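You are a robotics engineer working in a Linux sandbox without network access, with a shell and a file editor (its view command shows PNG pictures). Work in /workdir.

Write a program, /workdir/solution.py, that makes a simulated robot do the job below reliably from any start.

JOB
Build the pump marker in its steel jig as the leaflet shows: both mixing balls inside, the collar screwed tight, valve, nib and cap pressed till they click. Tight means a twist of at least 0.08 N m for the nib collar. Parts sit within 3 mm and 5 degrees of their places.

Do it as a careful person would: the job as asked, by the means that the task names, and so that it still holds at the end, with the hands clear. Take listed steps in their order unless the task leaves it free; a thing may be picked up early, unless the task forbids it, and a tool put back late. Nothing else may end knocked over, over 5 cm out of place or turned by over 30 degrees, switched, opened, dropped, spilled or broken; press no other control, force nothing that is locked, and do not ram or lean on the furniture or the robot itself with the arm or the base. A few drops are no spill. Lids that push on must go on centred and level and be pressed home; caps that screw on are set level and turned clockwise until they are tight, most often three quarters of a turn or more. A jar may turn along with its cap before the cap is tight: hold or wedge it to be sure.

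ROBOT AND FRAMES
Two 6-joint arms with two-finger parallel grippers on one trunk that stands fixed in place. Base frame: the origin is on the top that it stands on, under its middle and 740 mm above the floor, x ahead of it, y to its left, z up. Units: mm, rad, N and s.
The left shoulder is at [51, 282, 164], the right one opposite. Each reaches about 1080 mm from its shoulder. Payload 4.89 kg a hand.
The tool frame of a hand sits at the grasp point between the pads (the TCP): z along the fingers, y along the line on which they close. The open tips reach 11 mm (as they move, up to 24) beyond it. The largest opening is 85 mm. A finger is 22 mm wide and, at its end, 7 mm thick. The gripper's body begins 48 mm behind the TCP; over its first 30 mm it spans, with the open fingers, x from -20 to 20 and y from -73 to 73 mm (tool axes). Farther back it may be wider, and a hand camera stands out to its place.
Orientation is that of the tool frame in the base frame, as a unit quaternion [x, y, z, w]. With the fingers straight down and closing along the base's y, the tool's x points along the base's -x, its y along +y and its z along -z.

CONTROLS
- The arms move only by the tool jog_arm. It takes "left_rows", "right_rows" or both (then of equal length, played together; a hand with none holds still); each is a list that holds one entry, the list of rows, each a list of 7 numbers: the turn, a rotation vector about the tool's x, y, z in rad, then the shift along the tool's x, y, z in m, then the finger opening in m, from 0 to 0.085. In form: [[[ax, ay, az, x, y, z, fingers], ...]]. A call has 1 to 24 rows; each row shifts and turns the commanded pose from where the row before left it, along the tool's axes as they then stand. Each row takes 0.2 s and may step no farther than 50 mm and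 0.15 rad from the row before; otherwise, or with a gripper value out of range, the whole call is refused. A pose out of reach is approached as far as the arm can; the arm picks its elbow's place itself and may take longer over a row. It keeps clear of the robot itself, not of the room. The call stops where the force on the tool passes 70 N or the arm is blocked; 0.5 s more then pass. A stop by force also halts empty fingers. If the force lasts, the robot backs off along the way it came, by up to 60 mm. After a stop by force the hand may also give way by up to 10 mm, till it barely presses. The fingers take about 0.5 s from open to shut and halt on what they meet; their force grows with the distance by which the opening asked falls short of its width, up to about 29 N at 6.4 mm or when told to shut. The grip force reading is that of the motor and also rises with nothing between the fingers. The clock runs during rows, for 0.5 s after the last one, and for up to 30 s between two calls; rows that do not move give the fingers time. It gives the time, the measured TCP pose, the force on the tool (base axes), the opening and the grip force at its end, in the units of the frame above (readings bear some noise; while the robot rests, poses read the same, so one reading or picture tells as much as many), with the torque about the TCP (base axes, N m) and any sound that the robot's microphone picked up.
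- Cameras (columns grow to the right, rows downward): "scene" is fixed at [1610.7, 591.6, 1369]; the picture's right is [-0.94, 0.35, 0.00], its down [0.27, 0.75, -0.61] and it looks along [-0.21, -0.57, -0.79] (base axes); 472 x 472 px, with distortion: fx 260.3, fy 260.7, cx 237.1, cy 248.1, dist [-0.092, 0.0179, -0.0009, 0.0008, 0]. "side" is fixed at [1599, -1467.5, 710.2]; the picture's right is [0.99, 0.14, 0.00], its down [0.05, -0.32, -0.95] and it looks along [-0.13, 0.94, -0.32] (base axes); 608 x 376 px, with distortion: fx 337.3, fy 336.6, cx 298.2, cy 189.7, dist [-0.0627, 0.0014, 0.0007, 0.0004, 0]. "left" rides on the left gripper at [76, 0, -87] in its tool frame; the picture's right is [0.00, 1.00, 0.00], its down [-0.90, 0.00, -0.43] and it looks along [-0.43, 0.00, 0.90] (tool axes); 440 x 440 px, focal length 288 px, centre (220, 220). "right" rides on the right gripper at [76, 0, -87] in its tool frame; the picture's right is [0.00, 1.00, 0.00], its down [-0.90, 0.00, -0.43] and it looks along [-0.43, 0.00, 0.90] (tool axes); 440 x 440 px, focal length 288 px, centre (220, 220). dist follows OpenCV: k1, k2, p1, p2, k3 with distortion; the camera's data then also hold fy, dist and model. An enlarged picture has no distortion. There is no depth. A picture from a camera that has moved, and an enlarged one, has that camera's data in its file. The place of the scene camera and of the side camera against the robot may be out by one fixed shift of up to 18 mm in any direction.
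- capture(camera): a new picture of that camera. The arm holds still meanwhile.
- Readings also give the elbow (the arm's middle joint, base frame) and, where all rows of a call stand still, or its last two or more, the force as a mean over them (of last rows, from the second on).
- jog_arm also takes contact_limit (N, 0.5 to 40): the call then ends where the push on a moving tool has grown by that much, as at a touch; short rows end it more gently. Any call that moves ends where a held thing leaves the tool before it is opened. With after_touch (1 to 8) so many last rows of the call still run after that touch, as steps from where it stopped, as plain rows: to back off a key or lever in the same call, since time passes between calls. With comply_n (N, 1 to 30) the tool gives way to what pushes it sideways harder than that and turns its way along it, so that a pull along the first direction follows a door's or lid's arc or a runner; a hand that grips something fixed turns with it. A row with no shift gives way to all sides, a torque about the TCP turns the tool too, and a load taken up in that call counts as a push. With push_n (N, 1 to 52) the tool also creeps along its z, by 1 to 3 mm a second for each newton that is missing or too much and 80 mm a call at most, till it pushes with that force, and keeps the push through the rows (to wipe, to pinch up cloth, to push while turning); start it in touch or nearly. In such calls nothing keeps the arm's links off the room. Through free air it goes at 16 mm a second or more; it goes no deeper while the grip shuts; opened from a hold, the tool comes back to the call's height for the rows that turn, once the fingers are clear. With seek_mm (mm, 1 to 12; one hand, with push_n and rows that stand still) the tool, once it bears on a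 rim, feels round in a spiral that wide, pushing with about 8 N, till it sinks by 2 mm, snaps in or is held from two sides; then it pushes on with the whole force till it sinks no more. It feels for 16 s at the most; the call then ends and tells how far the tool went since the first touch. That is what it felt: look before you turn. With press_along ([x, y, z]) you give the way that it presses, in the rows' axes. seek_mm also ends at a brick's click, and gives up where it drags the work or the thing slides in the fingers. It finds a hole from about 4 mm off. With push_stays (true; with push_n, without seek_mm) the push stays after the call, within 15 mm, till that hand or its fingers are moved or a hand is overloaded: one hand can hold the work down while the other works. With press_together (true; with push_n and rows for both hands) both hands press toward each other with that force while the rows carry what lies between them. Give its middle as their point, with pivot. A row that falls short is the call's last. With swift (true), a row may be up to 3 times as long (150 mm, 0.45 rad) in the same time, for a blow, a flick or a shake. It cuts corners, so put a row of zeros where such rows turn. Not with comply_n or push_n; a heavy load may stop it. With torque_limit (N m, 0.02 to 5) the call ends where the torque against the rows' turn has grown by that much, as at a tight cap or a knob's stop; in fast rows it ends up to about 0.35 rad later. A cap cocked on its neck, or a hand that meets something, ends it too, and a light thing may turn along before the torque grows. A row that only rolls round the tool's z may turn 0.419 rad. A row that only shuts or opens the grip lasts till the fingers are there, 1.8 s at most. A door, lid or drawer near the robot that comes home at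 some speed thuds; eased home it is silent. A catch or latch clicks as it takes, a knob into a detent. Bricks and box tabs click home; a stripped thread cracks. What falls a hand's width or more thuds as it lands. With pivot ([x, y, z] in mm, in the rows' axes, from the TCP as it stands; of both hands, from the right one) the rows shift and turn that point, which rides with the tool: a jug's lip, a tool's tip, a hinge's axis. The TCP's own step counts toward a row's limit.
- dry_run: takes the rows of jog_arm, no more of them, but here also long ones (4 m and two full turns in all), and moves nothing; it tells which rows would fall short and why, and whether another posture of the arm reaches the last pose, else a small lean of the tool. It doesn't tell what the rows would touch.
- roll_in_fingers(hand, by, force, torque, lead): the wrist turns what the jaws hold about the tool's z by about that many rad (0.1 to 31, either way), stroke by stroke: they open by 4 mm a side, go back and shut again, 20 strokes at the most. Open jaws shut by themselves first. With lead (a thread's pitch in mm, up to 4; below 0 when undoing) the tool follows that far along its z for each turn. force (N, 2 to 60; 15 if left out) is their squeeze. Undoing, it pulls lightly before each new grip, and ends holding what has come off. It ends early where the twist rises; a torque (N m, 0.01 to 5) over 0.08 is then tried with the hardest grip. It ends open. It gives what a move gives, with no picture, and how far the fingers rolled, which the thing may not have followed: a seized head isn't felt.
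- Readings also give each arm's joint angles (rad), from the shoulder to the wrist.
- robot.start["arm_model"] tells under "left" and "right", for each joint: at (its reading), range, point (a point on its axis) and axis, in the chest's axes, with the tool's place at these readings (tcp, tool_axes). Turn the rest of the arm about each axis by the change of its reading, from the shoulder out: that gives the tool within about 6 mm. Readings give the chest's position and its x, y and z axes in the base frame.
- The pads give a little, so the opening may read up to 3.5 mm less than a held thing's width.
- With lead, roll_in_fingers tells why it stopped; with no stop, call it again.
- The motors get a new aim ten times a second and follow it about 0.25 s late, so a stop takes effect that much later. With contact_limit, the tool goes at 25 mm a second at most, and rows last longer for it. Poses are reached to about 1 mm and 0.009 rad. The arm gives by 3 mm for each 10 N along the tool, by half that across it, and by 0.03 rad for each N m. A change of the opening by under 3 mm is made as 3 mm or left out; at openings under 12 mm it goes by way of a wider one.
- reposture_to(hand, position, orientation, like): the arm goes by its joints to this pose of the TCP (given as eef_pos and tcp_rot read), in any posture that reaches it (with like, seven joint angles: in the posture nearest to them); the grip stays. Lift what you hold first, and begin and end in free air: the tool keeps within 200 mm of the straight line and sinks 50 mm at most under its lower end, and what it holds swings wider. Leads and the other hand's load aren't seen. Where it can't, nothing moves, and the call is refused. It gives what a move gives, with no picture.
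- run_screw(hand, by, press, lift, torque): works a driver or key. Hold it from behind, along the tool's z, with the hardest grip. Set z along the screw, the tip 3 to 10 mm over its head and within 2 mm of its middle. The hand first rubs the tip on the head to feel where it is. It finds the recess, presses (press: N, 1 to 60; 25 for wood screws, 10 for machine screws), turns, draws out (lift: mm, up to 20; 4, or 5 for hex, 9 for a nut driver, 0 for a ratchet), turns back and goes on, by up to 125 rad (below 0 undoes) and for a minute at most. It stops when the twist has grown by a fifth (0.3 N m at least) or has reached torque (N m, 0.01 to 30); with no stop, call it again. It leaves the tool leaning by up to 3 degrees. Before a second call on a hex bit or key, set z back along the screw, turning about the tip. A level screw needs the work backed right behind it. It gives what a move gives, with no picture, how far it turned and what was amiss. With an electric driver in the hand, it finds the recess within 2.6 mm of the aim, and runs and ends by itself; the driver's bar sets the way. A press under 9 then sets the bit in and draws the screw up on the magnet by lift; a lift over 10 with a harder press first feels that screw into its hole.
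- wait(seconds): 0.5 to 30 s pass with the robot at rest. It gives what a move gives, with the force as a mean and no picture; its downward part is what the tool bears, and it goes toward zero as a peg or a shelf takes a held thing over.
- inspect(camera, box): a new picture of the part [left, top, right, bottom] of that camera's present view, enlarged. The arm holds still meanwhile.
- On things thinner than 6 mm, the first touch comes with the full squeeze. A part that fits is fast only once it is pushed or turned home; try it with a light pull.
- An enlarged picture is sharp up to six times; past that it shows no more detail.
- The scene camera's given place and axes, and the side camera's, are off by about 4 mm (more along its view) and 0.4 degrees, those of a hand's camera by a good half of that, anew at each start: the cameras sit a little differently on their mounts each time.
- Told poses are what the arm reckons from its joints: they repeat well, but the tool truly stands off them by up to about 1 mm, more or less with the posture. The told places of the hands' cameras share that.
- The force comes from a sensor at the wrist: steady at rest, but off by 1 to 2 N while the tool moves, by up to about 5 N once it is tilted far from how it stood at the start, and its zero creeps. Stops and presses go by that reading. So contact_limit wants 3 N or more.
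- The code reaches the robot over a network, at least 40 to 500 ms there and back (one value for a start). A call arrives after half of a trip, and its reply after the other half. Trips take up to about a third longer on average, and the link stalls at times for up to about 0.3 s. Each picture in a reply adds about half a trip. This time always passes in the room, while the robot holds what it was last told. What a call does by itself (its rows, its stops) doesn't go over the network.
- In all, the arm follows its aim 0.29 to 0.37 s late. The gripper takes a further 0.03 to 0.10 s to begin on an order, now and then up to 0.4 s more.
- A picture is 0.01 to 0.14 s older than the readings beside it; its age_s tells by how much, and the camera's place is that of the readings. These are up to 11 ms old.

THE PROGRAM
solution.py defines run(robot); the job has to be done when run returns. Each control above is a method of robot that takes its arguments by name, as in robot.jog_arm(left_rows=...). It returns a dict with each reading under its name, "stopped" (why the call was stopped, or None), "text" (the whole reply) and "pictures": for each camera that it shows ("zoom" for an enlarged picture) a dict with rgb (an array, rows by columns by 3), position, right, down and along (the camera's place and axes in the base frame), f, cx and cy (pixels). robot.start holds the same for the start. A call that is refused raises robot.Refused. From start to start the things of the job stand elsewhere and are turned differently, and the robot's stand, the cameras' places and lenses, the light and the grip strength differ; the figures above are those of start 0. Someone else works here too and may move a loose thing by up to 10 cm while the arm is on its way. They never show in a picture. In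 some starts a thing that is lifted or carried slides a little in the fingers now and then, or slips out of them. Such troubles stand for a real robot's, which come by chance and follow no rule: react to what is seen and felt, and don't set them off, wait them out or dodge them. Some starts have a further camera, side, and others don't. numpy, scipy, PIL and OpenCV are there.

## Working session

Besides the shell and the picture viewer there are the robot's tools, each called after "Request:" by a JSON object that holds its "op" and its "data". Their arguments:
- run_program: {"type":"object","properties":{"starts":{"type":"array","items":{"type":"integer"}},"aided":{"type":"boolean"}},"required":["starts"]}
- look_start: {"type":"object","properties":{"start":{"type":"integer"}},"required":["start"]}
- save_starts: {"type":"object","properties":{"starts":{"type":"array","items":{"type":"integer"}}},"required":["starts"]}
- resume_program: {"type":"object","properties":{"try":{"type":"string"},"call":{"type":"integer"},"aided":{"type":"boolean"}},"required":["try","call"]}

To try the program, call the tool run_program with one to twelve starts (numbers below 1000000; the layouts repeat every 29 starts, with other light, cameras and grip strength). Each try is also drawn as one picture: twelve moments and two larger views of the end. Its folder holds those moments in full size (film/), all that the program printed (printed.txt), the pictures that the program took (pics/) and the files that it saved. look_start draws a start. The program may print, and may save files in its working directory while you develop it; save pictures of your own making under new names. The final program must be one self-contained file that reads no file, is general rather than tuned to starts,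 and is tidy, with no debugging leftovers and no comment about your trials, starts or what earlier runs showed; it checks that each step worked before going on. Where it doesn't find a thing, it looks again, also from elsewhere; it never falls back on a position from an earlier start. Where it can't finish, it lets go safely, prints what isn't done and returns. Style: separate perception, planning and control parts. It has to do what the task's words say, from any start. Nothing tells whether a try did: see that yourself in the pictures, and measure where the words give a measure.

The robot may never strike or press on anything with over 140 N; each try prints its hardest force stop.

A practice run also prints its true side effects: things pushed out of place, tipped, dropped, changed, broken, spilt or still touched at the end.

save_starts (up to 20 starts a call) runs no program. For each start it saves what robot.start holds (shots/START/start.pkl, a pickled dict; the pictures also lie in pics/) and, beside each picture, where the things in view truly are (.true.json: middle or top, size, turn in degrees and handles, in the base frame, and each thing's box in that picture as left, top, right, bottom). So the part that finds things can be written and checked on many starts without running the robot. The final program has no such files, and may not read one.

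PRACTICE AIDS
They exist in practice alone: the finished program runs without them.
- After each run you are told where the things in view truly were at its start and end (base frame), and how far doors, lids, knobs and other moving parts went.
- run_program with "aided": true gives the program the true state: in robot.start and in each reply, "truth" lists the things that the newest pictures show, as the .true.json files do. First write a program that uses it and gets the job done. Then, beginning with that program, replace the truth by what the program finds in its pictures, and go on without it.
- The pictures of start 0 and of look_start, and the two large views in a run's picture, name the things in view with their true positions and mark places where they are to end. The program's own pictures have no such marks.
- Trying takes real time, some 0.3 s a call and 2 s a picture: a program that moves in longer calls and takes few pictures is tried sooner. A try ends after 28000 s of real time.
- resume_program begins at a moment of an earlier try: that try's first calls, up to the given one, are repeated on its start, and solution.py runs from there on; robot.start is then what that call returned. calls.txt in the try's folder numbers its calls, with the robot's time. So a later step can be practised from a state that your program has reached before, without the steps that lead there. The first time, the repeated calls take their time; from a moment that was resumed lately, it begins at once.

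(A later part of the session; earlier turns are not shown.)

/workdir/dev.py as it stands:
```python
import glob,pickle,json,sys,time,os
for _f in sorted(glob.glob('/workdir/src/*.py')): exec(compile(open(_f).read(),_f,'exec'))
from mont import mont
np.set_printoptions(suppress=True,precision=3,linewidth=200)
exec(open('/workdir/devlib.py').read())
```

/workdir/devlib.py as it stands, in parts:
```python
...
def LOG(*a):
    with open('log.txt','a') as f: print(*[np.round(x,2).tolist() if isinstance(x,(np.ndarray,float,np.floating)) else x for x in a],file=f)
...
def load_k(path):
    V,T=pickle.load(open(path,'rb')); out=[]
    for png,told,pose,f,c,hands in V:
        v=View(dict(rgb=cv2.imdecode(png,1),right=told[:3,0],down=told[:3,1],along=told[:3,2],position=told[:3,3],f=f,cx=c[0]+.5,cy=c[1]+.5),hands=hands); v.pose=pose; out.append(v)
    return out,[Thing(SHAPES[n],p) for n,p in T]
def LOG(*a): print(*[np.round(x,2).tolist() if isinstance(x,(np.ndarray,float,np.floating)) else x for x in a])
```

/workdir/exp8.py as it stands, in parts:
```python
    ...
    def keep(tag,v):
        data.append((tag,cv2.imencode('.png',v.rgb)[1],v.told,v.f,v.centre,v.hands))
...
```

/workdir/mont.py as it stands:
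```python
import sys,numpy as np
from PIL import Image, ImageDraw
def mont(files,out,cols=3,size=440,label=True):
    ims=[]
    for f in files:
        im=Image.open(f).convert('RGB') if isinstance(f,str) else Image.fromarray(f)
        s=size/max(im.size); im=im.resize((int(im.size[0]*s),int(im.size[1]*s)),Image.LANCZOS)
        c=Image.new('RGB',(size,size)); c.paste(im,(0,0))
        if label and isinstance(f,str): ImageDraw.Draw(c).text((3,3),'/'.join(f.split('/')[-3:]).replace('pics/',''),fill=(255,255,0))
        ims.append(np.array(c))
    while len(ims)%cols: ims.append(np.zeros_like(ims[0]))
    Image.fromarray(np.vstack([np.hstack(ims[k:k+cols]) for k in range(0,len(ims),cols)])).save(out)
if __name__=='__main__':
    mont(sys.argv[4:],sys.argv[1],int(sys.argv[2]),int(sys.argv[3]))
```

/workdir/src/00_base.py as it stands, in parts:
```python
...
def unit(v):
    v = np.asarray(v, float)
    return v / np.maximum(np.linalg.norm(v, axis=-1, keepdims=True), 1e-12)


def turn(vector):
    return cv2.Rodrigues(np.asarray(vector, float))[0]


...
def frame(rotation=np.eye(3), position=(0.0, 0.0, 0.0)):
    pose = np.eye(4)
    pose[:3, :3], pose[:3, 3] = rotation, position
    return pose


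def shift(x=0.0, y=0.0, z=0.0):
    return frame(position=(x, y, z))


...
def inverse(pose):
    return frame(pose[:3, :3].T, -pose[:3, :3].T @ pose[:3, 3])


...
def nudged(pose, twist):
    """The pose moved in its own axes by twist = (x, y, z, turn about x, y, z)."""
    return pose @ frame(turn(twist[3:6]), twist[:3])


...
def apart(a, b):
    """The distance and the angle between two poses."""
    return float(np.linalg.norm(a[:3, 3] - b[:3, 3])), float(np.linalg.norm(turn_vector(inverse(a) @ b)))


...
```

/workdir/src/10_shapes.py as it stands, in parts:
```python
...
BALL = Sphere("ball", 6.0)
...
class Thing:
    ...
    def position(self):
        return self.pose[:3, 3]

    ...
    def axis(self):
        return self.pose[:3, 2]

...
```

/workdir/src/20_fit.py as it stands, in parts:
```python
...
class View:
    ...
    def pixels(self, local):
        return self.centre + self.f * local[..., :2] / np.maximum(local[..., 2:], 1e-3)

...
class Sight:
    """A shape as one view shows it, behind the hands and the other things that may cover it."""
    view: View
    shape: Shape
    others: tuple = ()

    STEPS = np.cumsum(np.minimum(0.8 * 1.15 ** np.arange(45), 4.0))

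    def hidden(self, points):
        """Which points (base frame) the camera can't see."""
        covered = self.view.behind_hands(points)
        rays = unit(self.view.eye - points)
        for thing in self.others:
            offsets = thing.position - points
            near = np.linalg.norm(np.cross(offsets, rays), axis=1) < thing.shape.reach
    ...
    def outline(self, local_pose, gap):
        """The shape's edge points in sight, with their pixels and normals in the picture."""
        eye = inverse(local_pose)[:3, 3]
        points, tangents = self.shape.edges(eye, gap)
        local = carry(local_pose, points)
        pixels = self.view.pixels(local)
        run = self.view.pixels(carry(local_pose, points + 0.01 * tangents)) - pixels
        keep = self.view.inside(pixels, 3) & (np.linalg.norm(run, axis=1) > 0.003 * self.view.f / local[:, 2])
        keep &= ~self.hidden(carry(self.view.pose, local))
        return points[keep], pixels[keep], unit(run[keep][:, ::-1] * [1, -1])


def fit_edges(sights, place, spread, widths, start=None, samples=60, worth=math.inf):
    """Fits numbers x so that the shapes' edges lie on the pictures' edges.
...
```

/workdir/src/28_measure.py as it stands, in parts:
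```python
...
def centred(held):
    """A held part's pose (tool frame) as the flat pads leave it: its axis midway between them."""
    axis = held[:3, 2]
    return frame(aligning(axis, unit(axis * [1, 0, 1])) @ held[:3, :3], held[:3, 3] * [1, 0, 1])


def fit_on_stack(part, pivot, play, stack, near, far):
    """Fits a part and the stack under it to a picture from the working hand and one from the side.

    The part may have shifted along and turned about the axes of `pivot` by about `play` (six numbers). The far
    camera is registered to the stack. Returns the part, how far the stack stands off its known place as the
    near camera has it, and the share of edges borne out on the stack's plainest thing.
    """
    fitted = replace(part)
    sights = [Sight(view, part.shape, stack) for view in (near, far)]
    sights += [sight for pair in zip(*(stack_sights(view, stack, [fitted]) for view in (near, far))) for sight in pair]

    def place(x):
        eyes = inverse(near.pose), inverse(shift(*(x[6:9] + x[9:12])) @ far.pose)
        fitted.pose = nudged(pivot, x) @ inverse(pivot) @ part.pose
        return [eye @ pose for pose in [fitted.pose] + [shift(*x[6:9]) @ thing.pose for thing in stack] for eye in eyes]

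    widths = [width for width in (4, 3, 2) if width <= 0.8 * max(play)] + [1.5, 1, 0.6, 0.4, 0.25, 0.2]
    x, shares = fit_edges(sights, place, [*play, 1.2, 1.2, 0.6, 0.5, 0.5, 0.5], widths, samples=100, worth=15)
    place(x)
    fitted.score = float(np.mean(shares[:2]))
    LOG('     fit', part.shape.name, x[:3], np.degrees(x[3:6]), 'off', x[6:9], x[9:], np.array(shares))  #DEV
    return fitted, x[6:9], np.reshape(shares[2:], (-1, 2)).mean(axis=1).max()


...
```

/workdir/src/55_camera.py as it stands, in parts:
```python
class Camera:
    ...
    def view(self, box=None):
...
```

```bash
cd /workdir; cat > lg.sh <<'E'
grep -v "^      k\|    press\|    twist\|      D " $1/log.txt | sed 's/stopped in row \([0-9]*\) (left hand): the force on the tool changed by as much as was asked; the commanded pose now lies on the row.s line, as far along as the tool got/touch/' | cut -c1-${2:-200}
E
bash lg.sh runs/034_start0 | sed -n 15,75p; echo; bash lg.sh runs/034_start1 | head -30; grep "  D " runs/034_start0/log.txt | head -60 | tr -d ' ' | tr '\n' ' '
```

```text
     fit barrel [0.55, -0.1, 0.11] [-0.12, -0.0, 0.18] off [0.27, 0.31, -0.52] [-0.05, 0.02, -0.11] [0.58, 0.62, 0.51, 0.54]
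   line [-0.45, 0.6] [0.06, -0.29] [([482.0, -120.0, 85.0], 0, 'est', [481.6, -120.1, 84.6])]
    ! touch [] [481.9, -119.8, 92.5] [-1.3, 0.1, 0.1] 27.2
   down True [0.41, -0.03, 6.04] [-1.3, 0.1, 0.1] [([483.0, -121.0, 56.0], 0, 'est', [482.5, -120.7, 55.5])]
     fit barrel [0.29, 0.46, -0.16] [0.33, 0.08, 0.2] off [0.09, 0.19, -0.19] [-0.03, 0.14, -0.1] [0.47, 0.57, 0.55, 0.54]
     fit barrel [0.29, 0.46, -0.17] [0.34, 0.08, 0.35] off [0.09, 0.19, -0.19] [-0.03, 0.14, -0.1] [0.47, 0.57, 0.55, 0.54]
  top barrel [-0.08, 0.58, 5.88] [0.17, -0.3] 0.52 [([483.0, -121.0, 56.0], 0, 'est', [482.1, -120.0, 55.4])]
STEP first ball in the barrel 100.7 102
 close ball 3 [485.58, 59.44, 14.0] -> [485.87, 60.54, 13.54] [-0.0, 0.0, 1.0] 0.5 0.5
  take ball [485.16, 59.83, 35.0] [0.0, -0.0, -1.0] [-0.71, -0.71, -0.0] 12.0 30.0
   track [0.1, -0.14, 0.0] 0.52 0.5
   track [0.12, 0.2, 0.0] 0.68 0.5
   track [-0.21, -0.31, 0.0] 0.89 0.5
  watch [0.07, -0.16, 0.17] 0.01 0.55
     fit ball [-0.2, -0.55, -0.0] [0.17, -0.01, 0.06] off [-0.13, -0.12, -0.15] [-0.18, -0.01, 0.03] [0.62, 0.35, 0.47, 0.46]
     fit ball [-0.21, -0.55, -0.0] [0.17, 0.08, 0.06] off [-0.13, -0.11, -0.15] [-0.18, -0.01, 0.03] [0.62, 0.35, 0.47, 0.46]
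   line [-0.63, 0.03] [0.27, 0.08] [([407.0, 201.0, 14.0], 0, 'est', [481.3, -120.4, 132.3]), ([482.0, -121.0, 132.0], 0, 'est', [481.3, -120.4, 132.3])]
     fit ball [0.02, -0.47, 0.27] [0.15, 0.0, 0.06] off [-0.08, -0.05, 0.08] [-0.05, -0.11, -0.03] [0.74, 0.52, 0.51, 0.51]
     fit ball [0.02, -0.47, 0.27] [0.15, -0.03, 0.06] off [-0.08, -0.05, 0.08] [-0.05, -0.11, -0.03] [0.74, 0.52, 0.52, 0.51]
   line [-0.37, 0.26] [0.3, -0.24] [([407.0, 201.0, 14.0], 0, 'est', [481.5, -120.2, 116.4]), ([482.0, -120.0, 117.0], 1, 'est', [481.5, -120.2, 116.4])]
   down False [0.23, -0.06, 104.19] [-0.4, 0.1, -0.4] [([407.0, 201.0, 14.0], 0, 'est', [482.1, -120.5, 110.2]), ([482.0, -121.0, 110.0], 1, 'est', [482.1, -120.5, 110.2])]
    ! None ['heard: thud'] [482.0, -120.0, 130.8] [-0.6, 0.0, -0.6] 30.5
   glints [1.600000023841858] [0.45]
  ball heard: thud 1
STEP second ball in the barrel 158.9 153
 close ball 3 [406.66, 198.79, 14.0] -> [406.03, 201.33, 13.82] [0.0, 0.0, 1.0] 0.58 0.58
  take ball [406.03, 201.33, 35.0] [-0.0, -0.0, -1.0] [-0.97, 0.26, 0.0] 12.0 30.0
   track [0.15, -0.08, 0.0] 0.61 0.58
   track [0.08, -0.06, 0.0] 0.67 0.58
   track [-0.15, 0.12, 0.0] 0.62 0.58
  watch [-0.01, 0.03, 0.09] 0.03 0.54
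     fit ball [-0.53, -0.49, -0.89] [0.18, -0.04, -0.03] off [0.16, 0.1, -0.26] [-0.23, 0.01, 0.03] [0.55, 0.42, 0.48, 0.46]
     fit ball [-0.54, -0.49, -0.9] [0.18, 0.05, -0.03] off [0.16, 0.1, -0.25] [-0.23, 0.02, 0.03] [0.54, 0.42, 0.48, 0.46]
   line [-0.16, -0.59] [0.37, 0.15] [([483.0, -121.0, 134.0], 0, 'est', [481.9, -120.9, 133.9]), ([483.0, -121.0, 16.0], 2, 'est', [481.9, -120.9, 133.9])]
     fit ball [0.02, -0.68, 0.19] [0.2, 0.0, 0.01] off [-0.17, -0.08, 0.04] [-0.1, -0.04, 0.01] [0.66, 0.53, 0.49, 0.51]
     fit ball [0.01, -0.68, 0.2] [0.2, 0.02, 0.01] off [-0.17, -0.09, 0.02] [-0.1, -0.04, 0.01] [0.66, 0.52, 0.49, 0.51]
   line [0.35, 0.79] [-0.01, -0.2] [([483.0, -120.0, 117.0], 1, 'est', [482.2, -119.7, 117.0]), ([483.0, -121.0, 16.0], 2, 'est', [482.2, -119.7, 117.0])]
   down False [-0.26, -0.01, 103.38] [-0.8, 0.7, -0.6] [([482.0, -120.0, 110.0], 1, 'est', [481.6, -120.4, 109.4]), ([483.0, -121.0, 16.0], 2, 'est', [481.6, -120.4, 109.4])]
   glints [1.7899999618530273, 1.600000023841858] [3.8, 4.58]
  ball  2
TROUBLE the ball was not heard to land [('jig', [483.0, -121.0, 15.0], 0), ('barrel', [483.0, -121.0, 56.0], 0), ('ball', [478.0, -119.0, 23.0], 21), ('ball', [488.0, -121.0, 16.0], 70), ('valve', [46
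 survey 9 [('board', [455.0, 141.0, 0.0], 0.9), ('leaflet', [294.0, -51.0, 0.0], 0.92), ('jig', [482.0, -120.0, 15.0], 0.0), ('barrel', [482.0, -120.0, 56.0], 0.0), ('cap', [399.0, 15.0, 17.0], 0.53),
 survey 15 [('board', [455.0, 140.0, 0.0], 0.91), ('leaflet', [294.0, -50.0, 0.0], 0.93), ('jig', [482.0, -120.0, 15.0], 0.0), ('barrel', [482.0, -120.0, 56.0], 0.0), ('cap', [399.0, 15.0, 17.0], 0.51
 survey 23 [('board', [455.0, 140.0, 0.0], 0.91), ('leaflet', [294.0, -51.0, 0.0], 0.93), ('jig', [482.0, -120.0, 15.0], 0.0), ('barrel', [482.0, -120.0, 56.0], 0.0), ('cap', [399.0, 15.0, 16.0], 0.56
TROUBLE the ball is not to be seen [('jig', [483.0, -121.0, 15.0], 0), ('barrel', [483.0, -121.0, 56.0], 0), ('valve', [465.0, 108.0, 19.0], 0), ('collar', [388.0, 111.0, 23.0], 100), ('nib', [513.0, 
 survey 9 [('board', [454.0, 141.0, 0.0], 0.9), ('leaflet', [294.0, -52.0, 0.0], 0.91), ('jig', [482.0, -120.0, 15.0], 0.0), ('barrel', [482.0, -120.0, 56.0], 0.0), ('cap', [399.0, 15.0, 17.0], 0.53),
 survey 15 [('board', [455.0, 141.0, 0.0], 0.9), ('leaflet', [294.0, -50.0, 0.0], 0.93), ('jig', [482.0, -120.0, 15.0], 0.0), ('barrel', [482.0, -120.0, 56.0], 0.0), ('cap', [399.0, 15.0, 17.0], 0.53)
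 survey 23 [('board', [455.0, 141.0, 0.0], 0.9), ('leaflet', [293.0, -51.0, 0.0], 0.92), ('jig', [482.0, -120.0, 15.0], 0.0), ('barrel', [482.0, -120.0, 56.0], 0.0), ('cap', [399.0, 15.0, 17.0], 0.55)
TROUBLE the ball is not to be seen [('jig', [483.0, -121.0, 15.0], 0), ('barrel', [483.0, -121.0, 56.0], 0), ('valve', [465.0, 108.0, 19.0], 0), ('collar', [388.0, 111.0, 23.0], 100), ('nib', [513.0, 
 survey 9 [('board', [455.0, 141.0, 0.0], 0.9), ('leaflet', [290.0, -47.0, 0.0], 0.91), ('jig', [482.0, -120.0, 15.0], 0.0), ('barrel', [482.0, -120.0, 56.0], 0.0), ('cap', [399.0, 15.0, 16.0], 0.51),
 survey 15 [('board', [455.0, 140.0, 0.0], 0.9), ('leaflet', [294.0, -51.0, 0.0], 0.93), ('jig', [482.0, -120.0, 15.0], 0.0), ('barrel', [482.0, -120.0, 56.0], 0.0), ('cap', [399.0, 15.0, 16.0], 0.5),
 survey 23 [('board', [455.0, 140.0, 0.0], 0.9), ('leaflet', [294.0, -51.0, 0.0], 0.92), ('jig', [482.0, -120.0, 15.0], 0.0), ('barrel', [482.0, -120.0, 56.0], 0.0), ('cap', [399.0, 15.0, 16.0], 0.52)
TROUBLE the ball is not to be seen [('jig', [483.0, -121.0, 15.0], 0), ('barrel', [483.0, -121.0, 56.0], 0), ('valve', [465.0, 108.0, 19.0], 0), ('collar', [388.0, 111.0, 23.0], 100), ('nib', [513.0, 
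 survey 9 [('board', [455.0, 141.0, 0.0], 0.9), ('leaflet', [291.0, -54.0, 0.0], 0.91), ('jig', [482.0, -120.0, 15.0], 0.0), ('barrel', [482.0, -120.0, 56.0], 0.0), ('cap', [399.0, 15.0, 17.0], 0.53),
 survey 15 [('board', [455.0, 140.0, 0.0], 0.9), ('leaflet', [294.0, -50.0, 0.0], 0.93), ('jig', [482.0, -120.0, 15.0], 0.0), ('barrel', [482.0, -120.0, 56.0], 0.0), ('cap', [399.0, 15.0, 17.0], 0.51)
 survey 23 [('board', [455.0, 140.0, 0.0], 0.9), ('leaflet', [294.0, -51.0, 0.0], 0.92), ('jig', [482.0, -120.0, 15.0], 0.0), ('barrel', [482.0, -120.0, 56.0], 0.0), ('cap', [399.0, 15.0, 17.0], 0.55)
TROUBLE the ball is not to be seen [('jig', [483.0, -121.0, 15.0], 0), ('barrel', [483.0, -121.0, 56.0], 0), ('valve', [465.0, 108.0, 19.0], 0), ('collar', [388.0, 111.0, 23.0], 100), ('nib', [513.0, 
 survey 9 [('board', [454.0, 141.0, 0.0], 0.9), ('leaflet', [294.0, -52.0, 0.0], 0.91), ('jig', [482.0, -120.0, 15.0], 0.0), ('barrel', [482.0, -120.0, 56.0], 0.0), ('cap', [399.0, 15.0, 17.0], 0.54),
 survey 15 [('board', [455.0, 140.0, 0.0], 0.9), ('leaflet', [294.0, -50.0, 0.0], 0.93), ('jig', [482.0, -120.0, 15.0], 0.0), ('barrel', [482.0, -120.0, 56.0], 0.0), ('cap', [399.0, 15.0, 17.0], 0.52)
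 survey 23 [('board', [455.0, 140.0, 0.0], 0.9), ('leaflet', [293.0, -51.0, 0.0], 0.93), ('jig', [482.0, -120.0, 15.0], 0.0), ('barrel', [482.0, -120.0, 56.0], 0.0), ('cap', [399.0, 15.0, 17.0], 0.57)
TROUBLE the ball is not to be seen [('jig', [483.0, -121.0, 15.0], 0), ('barrel', [483.0, -121.0, 56.0], 0), ('valve', [465.0, 108.0, 19.0], 0), ('collar', [388.0, 111.0, 23.0], 100), ('nib', [513.0, 

 survey 9 [('board', [440.0, 232.0, 0.0], 0.83), ('leaflet', [314.0, 80.0, 0.0], 0.9), ('jig', [447.0, 64.0, 15.0], 0.0), ('barrel', [442.0, 329.0, 58.0], 0.32), ('cap', [378.0, 304.0, 24.0], 0.64), (
 calib 6 [2.32, 0.64, -4.58] [-0.01, -3.81, -0.22] [445.66, 64.66, 15.0] 0.55
 survey 9 [('board', [439.0, 234.0, 0.0], 0.82), ('leaflet', [316.0, 80.0, 0.0], 0.9), ('jig', [446.0, 65.0, 15.0], 0.0), ('barrel', [442.0, 330.0, 58.0], 0.35), ('cap', [378.0, 305.0, 25.0], 0.61), (
STEP barrel in the jig 41.7 50
 close barrel 3 [441.69, 330.49, 57.5] -> [441.95, 330.67, 57.7] [-0.0, 0.0, 1.0] 0.59 0.59
  take barrel [441.94, 330.68, 93.57] [0.0, -0.0, -1.0] [-0.99, -0.1, -0.0] 28.3 46.3
   track [-0.23, 0.03, 0.0] 0.54 0.59
   track [0.11, -0.11, 0.0] 0.57 0.59
   track [0.07, 0.16, 0.0] 0.6 0.59
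  watch [0.9, 0.3, -2.56] 0.19 0.5
     fit barrel [0.41, -0.05, -0.07] [0.28, 0.09, 0.15] off [0.24, -0.34, -0.42] [-0.04, 0.01, -0.02] [0.29, 0.25, 0.44, 0.44]
     fit barrel [-0.76, -0.11, -1.16] [0.14, 1.77, -0.04] off [0.26, -0.25, -0.24] [-0.03, 0.02, -0.0] [0.27, 0.23, 0.44, 0.44]
   line [-1.48, 0.6] [0.42, -0.19] [([445.0, 65.0, 86.0], 1, 'est', [444.8, 64.8, 100.7])]
     fit barrel [0.18, -0.13, -0.54] [0.37, -0.69, -0.04] off [-0.25, 0.29, -0.43] [0.02, -0.05, -0.07] [0.27, 0.23, 0.48, 0.46]
     fit barrel [0.2, -0.12, -0.55] [0.38, -0.71, -0.04] off [-0.26, 0.29, -0.42] [0.02, -0.05, -0.06] [0.27, 0.23, 0.48, 0.46]
   line [0.51, -0.89] [0.0, 0.7] [([446.0, 64.0, 69.0], 1, 'est', [446.2, 64.3, 84.9])]
     fit barrel [0.15, -0.2, 1.47] [0.53, -1.36, 0.05] off [-0.06, 0.02, -0.19] [-0.01, -0.03, -0.05] [0.28, 0.24, 0.48, 0.47]
     fit barrel [2.51, -0.08, 2.39] [0.37, -5.86, -0.1] off [-0.12, -0.02, -0.27] [-0.06, -0.05, -0.05] [0.27, 0.2, 0.46, 0.47]
   line [0.07, -1.92] [-0.24, 1.56] [([446.0, 64.0, 70.0], 2, 'est', [445.5, 64.1, 84.1])]
     fit barrel [-0.81, -0.07, 0.08] [0.39, -0.18, -0.11] off [0.31, -0.34, -0.24] [-0.02, -0.01, -0.03] [0.26, 0.24, 0.48, 0.47]
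     fit barrel [2.58, 0.23, 3.83] [-0.37, -0.41, -0.02] off [0.17, -0.33, -0.24] [-0.14, 0.01, -0.05] [0.28, 0.17, 0.46, 0.45]
   line [-0.13, -1.95] [0.21, 0.56] [([446.0, 63.0, 71.0], 3, 'est', [446.0, 62.8, 85.0])]
     fit barrel [-0.38, -0.1, 0.18] [0.16, -0.28, -0.09] off [-0.1, 0.37, -0.26] [0.05, -0.04, -0.05] [0.26, 0.26, 0.49, 0.46]
     fit barrel [3.2, -0.14, 0.83] [-0.41, -6.02, -0.25] off [-0.14, 0.38, -0.24] [0.02, -0.04, -0.05] [0.28, 0.19, 0.48, 0.47]
   line [-0.05, -2.01] [0.19, 0.73] [([446.0, 63.0, 71.0], 3, 'est', [445.9, 63.3, 84.8])]
    ! touch [] [446.2, 61.0, 106.8] [-1.0, -1.3, 0.7] 26.8
   down True [-0.23, -0.12, 20.82] [-1.0, -1.3, 0.7] [([446.0, 63.0, 56.0], 2, 'est', [445.9, 64.5, 70.3])]
   pushed 20.82 [-1.2, -1.1, 0.5]
    ! touch [] [446.2, 61.0, 106.8] [-1.6, -0.6, 0.8] 26.8
   down again 20.82 [-1.6, -0.6, 0.8]
Dleft[0.3,0.36,-0.11] Dleft[-0.0,0.14,0.18] Dleft[0.3,-0.71,0.06] Dleft[-0.0,-0.22,0.0] Dleft[0.75,-0.35,0.34] Dleft[0.2,0.05,0.13] Dleft[0.03,-0.0,-0.12] Dleft[0.0,0.27,0.13] Dleft[-0.27,0.8,0.32] Dleft[-0.48,-0.18,0.14] Dleft[-0.45,-0.03,-0.06] Dleft[0.12,-0.14,-0.52] Dleft[0.04,-0.57,-0.15] Dleft[0.62,0.77,-0.16] Dleft[0.59,0.33,0.63] Dleft[0.64,-0.25,0.09] Dleft[0.0,-0.38,-0.07] Dleft[-0.01,0.07,-0.3] Dleft[0.27,-0.59,-0.01] Dleft[0.22,-0.43,-0.16] Dleft[0.11,-0.69,-0.0] Dright[0.99,-0.02,1.13] Dleft[-0.07,-0.74,-0.06] Dright[0.0,0.0,-0.0] Dleft[-0.11,-0.52,0.02] Dright[0.0,0.0,0.0] Dleft[-0.25,-0.47,-0.38] Dright[0.0,0.0,0.0] Dleft[0.58,-0.02,0.62] Dleft[-0.15,-0.62,0.05] Dleft[-0.72,0.06,-0.07] Dleft[0.84,0.44,-0.05] Dleft[0.51,0.12,0.23] Dleft[0.44,-0.12,-0.1] Dright[0.0,0.0,-0.0] Dleft[-0.41,0.08,0.02] Dright[0.0,0.0,0.0] Dleft[-0.47,0.37,0.18] Dright[0.0,0.0,0.0] Dleft[0.04,-0.55,-0.16] Dleft[0.42,0.29,0.39] Dleft[-0.15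,-0.28,-0.16] Dleft[-0.39,0.01,0.1] Dleft[0.17,-0.46,0.02] Dleft[0.44,0.03,-0.07] Dleft[0.6,-0.52,-0.22] Dright[0.0,0.0,0.0] Dleft[-0.57,-0.09,0.13] Dright[-0.03,-0.09,-0.04] Dleft[-0.69,0.11,0.25] Dright[-0.0,-0.0,0.0] Dleft[0.31,-0.19,-0.25] Dleft[-0.12,-0.09,0.06] Dleft[-0.1,0.18,0.09] Dleft[-0.05,-0.36,0.05] Dleft[-0.1,-0.18,-0.09] Dleft[0.92,-0.49,0.16] Dleft[0.2,-0.0,0.0] Dleft[0.47,0.36,-0.05] Dleft[0.0,0.18,0.09] 
```

```bash
cd /workdir && python3 - <<'E'
p='src/20_fit.py'; s=open(p).read()
s=s.replace('''    """A shape as one view shows it, behind the hands and the other things that may cover it."""
    view: View
    shape: Shape
    others: tuple = ()
''','''    """A shape as one view shows it, behind the hands and the other things that may cover it."""
    view: View
    shape: Shape
    others: tuple = ()
    seen: float = 0.0       # the length of the edges that were in sight when last asked
''')
s=s.replace("        return points[keep], pixels[keep], unit(","        self.seen = gap * keep.sum()\n        return points[keep], pixels[keep], unit(")
open(p,'w').write(s)
p='src/28_measure.py'; s=open(p).read()
s=s.replace('''def fit_on_stack(''','''def evidence(sights, shares):
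    """The length of the edges that were borne out, beyond what chance would give."""
    return sum(sight.seen * (share - 0.25) for sight, share in zip(sights, shares))


def slid_poses(part, pivot, others, views):
    """The two likeliest poses to which a held part may have slid and swung between the pads (at `pivot`)."""
    sights = [Sight(view, part.shape, others) for view in views]
    held = inverse(pivot) @ part.pose
    along = unit(held[:3, 2] * [1, 0, 1])
    fits = []
    for angle, slide in itertools.product((0, -0.13, 0.13, -0.28, 0.28, -0.45, 0.45), np.arange(-30, 31, 6.0)):
        start = frame(turn([0, angle, 0])) @ shift(*(slide * along)) @ held
        if abs(start[:3, 3] @ start[:3, 2]) > part.shape.length / 2 + 10 or (angle and part.shape is BALL):
            continue

        def moved(x):
            return nudged(pivot, [x[0], 0, x[1], 0, x[2], 0]) @ start

        x, shares = fit_edges(sights, lambda x: [inverse(view.pose) @ moved(x) for view in views], [4, 4, 0.08],
                              [3, 2, 1.2, 0.7], samples=40)
        fits.append((evidence(sights, shares), moved(x)))
    fits.sort(key=lambda fit: -fit[0])
    LOG('     slid', [(round(e), (inverse(pivot) @ p @ inverse(held))[[0, 2], 3].round().tolist(), round(math.degrees(apart(p, part.pose)[1]))) for e, p in fits[:5]])  #DEV
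    return [fits[0][1]] + [pose for _, pose in fits if apart(pose, fits[0][1])[0] > 2.5][:1]


def fit_on_stack(''')
s=s.replace('''Returns the part, how far the stack stands off its known place as the
    near camera has it, and the share of edges borne out on the stack's plainest thing.''','''Returns the evidence for the part, the part, how far the stack stands off
    its known place as the near camera has it, and the share of edges borne out on the stack's plainest thing.''')
s=s.replace("    fitted.score = float(np.mean(shares[:2]))\n","    fitted.score = float(np.average(shares[:2], weights=[sight.seen + 1e-3 for sight in sights[:2]]))\n")
s=s.replace("return fitted, x[6:9], np.reshape","return evidence(sights[:2], shares), fitted, x[6:9], np.reshape")
s=s.replace("np.array(shares))  #DEV","np.array(shares), round(evidence(sights[:2], shares)))  #DEV")
open(p,'w').write(s)
E
cat > t10.py <<'E'
exec(open('dev.py').read())
d=sys.argv[1]
for f in sorted(glob.glob(d+'/k*measure*.jpg'))[:int(sys.argv[2])]:
    V,T=load_k(f[:len(d)+5]+'.pkl'); part,stack=T[0],T[1:]; tool=V[0].hands[0][0]
    if apart(tool,part.pose)[0]>70 or V[0].hands[0][1]>35: continue
    print(f[len(d):]); t0=time.time()
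    p=Thing(part.shape,tool@centred(inverse(tool)@part.pose)); pivot=tool@shift(z=16)
    for pose in [p.pose]+slid_poses(p,pivot,stack,V):
        e,fit,off,sc=fit_on_stack(Thing(p.shape,pose),pivot,np.array([2.5,.3,2.5,.01,.05,.015]),stack,*V); print('   ->',fit.position.round(1),np.degrees(fit.axis[:2]).round(1))
    print(time.time()-t0)
E
python3 t10.py runs/034_start1 3 | cut -c1-200; python3 t10.py runs/033_start0 60 | cut -c1-200 | tail -48
```

```text
/k005_measure_barrel.jpg
     slid [(564, [-1.0, 15.0], 1), (563, [-1.0, 15.0], 1), (563, [-1.0, 15.0], 1), (562, [-1.0, 15.0], 1), (562, [-1.0, 15.0], 1)]
     fit barrel [0.01, 0.02, -0.02] [0.21, -0.01, 0.15] off [0.24, -0.34, -0.41] [-0.05, 0.01, -0.02] [0.29, 0.25, 0.44, 0.44] 25
   -> [444.7  64.7 100.7] [ 0.3 -0.2]
     fit barrel [-0.25, 0.07, 0.21] [0.39, -0.31, -0.09] off [0.32, -0.27, -0.26] [0.0, -0.0, 0.02] [0.57, 0.59, 0.44, 0.46] 449
   -> [444.8  64.2  85.6] [ 0.8 -1. ]
     fit barrel [-1.96, 0.05, 3.49] [0.4, 0.79, -0.08] off [0.29, -0.21, -0.15] [-0.0, -0.0, 0.04] [0.56, 0.59, 0.44, 0.47] 443
   -> [444.8  64.3  85.8] [ 0.8 -0.9]
1.6900649070739746
/k006_measure_barrel.jpg
     slid [(536, [-1.0, 16.0], 2), (535, [-1.0, 16.0], 2), (535, [-1.0, 16.0], 2), (533, [-1.0, 16.0], 2), (532, [-1.0, 16.0], 2)]
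     fit barrel [-0.08, 0.09, -0.06] [0.36, 0.2, 0.05] off [-0.27, 0.29, -0.41] [0.0, -0.04, -0.08] [0.27, 0.22, 0.48, 0.46] -5
   -> [446.   64.2  84.9] [-0.3  0.4]
     fit barrel [-0.1, 0.06, 0.17] [0.3, 0.09, -0.15] off [-0.16, 0.3, -0.41] [0.06, -0.08, -0.03] [0.56, 0.57, 0.49, 0.48] 382
   -> [446.3  63.7  69.2] [ 0.3 -1. ]
     fit barrel [-0.63, 0.06, 0.07] [0.29, -3.47, -0.17] off [-0.16, 0.29, -0.41] [0.06, -0.08, -0.03] [0.56, 0.57, 0.49, 0.48] 378
   -> [446.3  63.8  69.2] [ 0.3 -1. ]
1.7134552001953125
/k007_measure_barrel.jpg
     slid [(520, [-2.0, 14.0], 3), (508, [-2.0, 14.0], 3), (501, [-2.0, 14.0], 3), (499, [-2.0, 14.0], 3), (497, [-2.0, 14.0], 3)]
     fit barrel [0.12, -0.07, -0.09] [-0.08, -0.58, -0.21] off [-0.09, -0.0, -0.24] [-0.04, -0.04, -0.05] [0.27, 0.18, 0.47, 0.47] -30
   -> [445.2  63.9  84.2] [-1.6  1.6]
     fit barrel [-0.13, 0.03, 0.2] [0.32, -0.01, -0.17] off [0.01, 0.01, -0.26] [0.02, -0.07, -0.03] [0.55, 0.59, 0.47, 0.48] 380
   -> [445.5  63.4  69.7] [ 0.2 -1.7]
     fit barrel [-2.09, 0.02, 4.06] [0.34, 1.68, -0.17] off [0.0, 0.05, -0.14] [0.01, -0.07, -0.01] [0.54, 0.59, 0.48, 0.48] 378
   -> [445.5  63.4  69.9] [ 0.2 -1.7]
1.6547980308532715
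     fit collar [1.46, -0.11, -1.87] [-0.24, -0.46, 0.57] off [-0.14, 0.19, -0.5] [-0.19, 0.09, 0.02] [0.35, 0.09, 0.43, 0.48, 0.44, 0.61] -16
   -> [ 478.  -117.4  179.7] [ 3.5 -4. ]
1.2667934894561768
/k037_measure_collar.jpg
     slid [(196, [-1.0, 1.0], 0), (195, [-0.0, 1.0], 0), (194, [-1.0, 1.0], 0), (192, [-0.0, 1.0], 0), (191, [-1.0, 1.0], 0)]
     fit collar [-0.54, -0.11, 0.62] [-0.18, -0.13, 0.39] off [-0.08, 0.36, -0.03] [-0.23, 0.14, 0.13] [0.38, 0.48, 0.41, 0.47, 0.38, 0.73] 107
   -> [ 481.8 -120.1  143.9] [0.2 0.5]
     fit collar [-0.11, -0.1, -0.34] [-0.17, -0.44, 0.41] off [0.03, 0.27, -0.09] [-0.23, 0.14, 0.13] [0.38, 0.48, 0.42, 0.47, 0.38, 0.74] 107
   -> [ 481.9 -120.2  143.8] [0.2 0.5]
     fit collar [0.61, 0.08, -0.78] [-0.09, -0.39, 0.34] off [-0.11, 0.43, 0.01] [-0.18, 0.22, 0.03] [0.42, 0.08, 0.42, 0.47, 0.39, 0.5] -16
   -> [ 479.9 -117.6  162.2] [ 4.3 -3.5]
1.3711163997650146
/k038_measure_collar.jpg
     slid [(184, [-0.0, 0.0], 0), (183, [-0.0, 1.0], 0), (183, [-0.0, 0.0], 0), (183, [-0.0, 1.0], 0), (183, [-0.0, 1.0], 0)]
     fit collar [-0.53, -0.09, 0.53] [-0.19, -0.19, 0.42] off [0.28, -0.28, -0.1] [-0.23, 0.11, 0.12] [0.38, 0.48, 0.44, 0.45, 0.38, 0.78] 105
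   -> [ 481.7 -120.   144. ] [0.1 0.6]
     fit collar [-0.42, -0.09, 0.12] [-0.18, -0.28, 0.41] off [0.33, -0.32, -0.13] [-0.23, 0.11, 0.12] [0.38, 0.47, 0.45, 0.45, 0.38, 0.78] 104
   -> [ 481.7 -120.   143.9] [0.1 0.6]
     fit collar [0.31, 0.01, -0.65] [-0.14, -0.1, 0.39] off [-0.02, 0.03, 0.08] [-0.21, 0.16, 0.07] [0.41, 0.08, 0.44, 0.45, 0.39, 0.52] -18
   -> [ 479.4 -117.4  162.3] [ 4.3 -3.6]
1.3636589050292969
/k039_measure_collar.jpg
     slid [(192, [-0.0, 1.0], 0), (191, [-0.0, 1.0], 0), (191, [-0.0, 1.0], 0), (189, [-0.0, 1.0], 0), (188, [-0.0, 1.0], 0)]
     fit collar [-0.6, -0.14, 0.56] [-0.16, -0.08, 0.34] off [0.11, -0.33, -0.17] [-0.19, 0.11, 0.1] [0.37, 0.49, 0.46, 0.46, 0.4, 0.81] 107
   -> [ 481.1 -120.9  143.9] [0.2 0.6]
     fit collar [-0.15, -0.14, -0.0] [-0.15, 0.35, 0.35] off [0.12, -0.34, -0.18] [-0.2, 0.1, 0.11] [0.37, 0.49, 0.46, 0.45, 0.4, 0.81] 106
   -> [ 481.1 -121.   143.9] [0.2 0.6]
     fit collar [0.48, -0.22, -0.03] [-0.14, -1.9, 0.15] off [-0.11, -0.13, -0.06] [-0.17, 0.19, -0.01] [0.2, 0.18, 0.45, 0.45, 0.41, 0.58] -30
   -> [ 478.3 -118.3  142.3] [10.3 -9.3]
1.415468692779541
/k046_measure_nib.jpg
     slid [(49, [0.0, 0.0], 2), (48, [0.0, 0.0], 3), (48, [0.0, 0.0], 3), (48, [0.0, -0.0], 1), (48, [0.0, -0.0], 1)]
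     fit nib [-0.07, -0.09, -0.56] [-0.01, 1.83, -1.05] off [-0.5, -0.15, -0.28] [-0.22, 0.03, 0.05] [0.36, 0.46, 0.0, 0.46, 0.0, 0.0, 0.55, 0.46] 20
   -> [ 480.8 -120.5  171.6] [3.6 0.7]
     fit nib [-0.38, -0.14, -0.36] [0.01, 3.49, -1.24] off [-0.53, -0.16, -0.31] [-0.22, 0.02, 0.06] [0.37, 0.45, 0.0, 0.46, 0.0, 0.0, 0.55, 0.46] 20
   -> [ 480.7 -120.5  171.6] [3.1 0.2]
     fit nib [-0.59, -0.02, 0.58] [-0.02, -0.48, 0.38] off [-0.3, -0.13, 0.08] [-0.16, 0.05, -0.15] [0.31, 0.14, 0.0, 0.46, 0.0, 0.0, 0.69, 0.45] -6
   -> [ 482.9 -119.6  152.2] [-8.4 -4.7]
1.3160836696624756
/k047_measure_nib.jpg
     slid [(58, [0.0, 0.0], 1), (58, [0.0, -0.0], 0), (57, [0.0, -1.0], 1), (57, [0.0, -0.0], 0), (57, [0.0, -1.0], 1)]
     fit nib [0.43, -0.25, -0.73] [0.05, 0.27, 0.13] off [0.62, 0.03, 0.07] [-0.37, 0.12, 0.01] [0.49, 0.54, 0.0, 0.0, 0.0, 0.0, 0.54, 0.53] 31
   -> [ 481.8 -121.2  156.8] [-2.5  3.4]
     fit nib [0.05, -0.24, -0.78] [0.05, 1.67, 0.07] off [0.6, 0.01, 0.03] [-0.37, 0.11, 0.01] [0.49, 0.53, 0.0, 0.0, 0.0, 0.0, 0.55, 0.53] 30
   -> [ 481.8 -121.2  156.8] [-2.5  3.3]
     fit nib [-1.37, 0.17, -1.17] [-0.01, 0.41, 0.17] off [0.42, -0.37, -0.41] [-0.21, 0.11, -0.12] [0.2, 0.47, 0.0, 0.11, 0.0, 0.0, 0.54, 0.52] 14
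   -> [ 482.3 -121.1  149.1] [2.1 6.1]
1.396756887435913
```

```bash
cd /workdir && wc -l src/* && cat build.py && cat devhooks.py
```

```text
   126 src/00_base.py
   268 src/10_shapes.py
   179 src/20_fit.py
   291 src/22_search.py
    35 src/24_survey.py
    48 src/26_calibrate.py
    77 src/28_measure.py
   189 src/40_arm.py
   181 src/45_grasp.py
    48 src/47_regrasp.py
    51 src/48_looks.py
   152 src/50_control.py
    26 src/55_camera.py
   195 src/57_scout.py
   292 src/60_job.py
  2158 total
import glob,sys
text=''.join(open(p).read() for p in sorted(glob.glob('/workdir/src/*.py')))
if len(sys.argv)>1: text+=''.join(open(p).read() for p in sys.argv[1:])
else: text=''.join(l for l in text.splitlines(True) if '#DEV' not in l)
open('/workdir/solution.py','w').write(text)


import pickle, time, os
_T0=time.time()
def NOW(): return round(time.time()-_T0)
def LOG(*a):
    with open('log.txt','a') as f: print(*[np.round(x,2).tolist() if isinstance(x,(np.ndarray,float,np.floating)) else x for x in a],file=f)
def draw(view,shape,pose,hidden=(),im=None,col=(255,255,0)):
    im=view.rgb.copy() if im is None else im
    _,px,_=Sight(view,shape,hidden).outline(inverse(view.pose)@pose,max(0.8,4*(inverse(view.pose)@pose)[2,3]/view.f))
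    for u in px: cv2.circle(im,(int(u[0]*16),int(u[1]*16)),10,col,-1,cv2.LINE_AA,4)
    return im
_N=[0]
def KEEP(name,views,things,off=None):
    ims=[]
    for i,v in enumerate(views):
        im=v.rgb.copy(); P=[t.pose for t in things]
        if off is not None: P=[P[0]]+[shift(*off)@p for p in P[1:]] if i==0 else [shift(*-off)@P[0]]+P[1:]
        T=[Thing(t.shape,p) for t,p in zip(things,P)]
        for k,t in enumerate(T): im=draw(v,t.shape,t.pose,[o for o in T if o is not t],im,(0,255,255) if k else (255,255,0))
        ims.append(im)
    _N[0]+=1
    if ims:
        cv2.imwrite('k%03d_%s.jpg'%(_N[0],name),np.hstack(ims)[...,::-1])
        pickle.dump(([(cv2.imencode('.png',v.rgb)[1],v.told,v.pose,v.f,v.centre,v.hands) for v in views],[(t.shape.name,t.pose) for t in things]),open('k%03d.pkl'%_N[0],'wb'))
    LOG('      k%03d'%_N[0])
def TRUTH(b,part=None):
    T=b.arm.reply.get('truth')
    if not T: return ''
    if part is None: return [(t['name'].split()[-1],t['centre'],t['tilt']) for t in T]
    return [(t['centre'],t['tilt'],'est',part.position.round(1).tolist()) for t in T if t['name'].split()[-1]==part.shape.name]
def DEV_BORE(b):
    top=b.world.stack[-1].top
    if b.scout.visit(viewpoint(top,170,-0.7,0.0)): KEEP('bore',[b.scout.camera.view_of(top,14)],[])
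```

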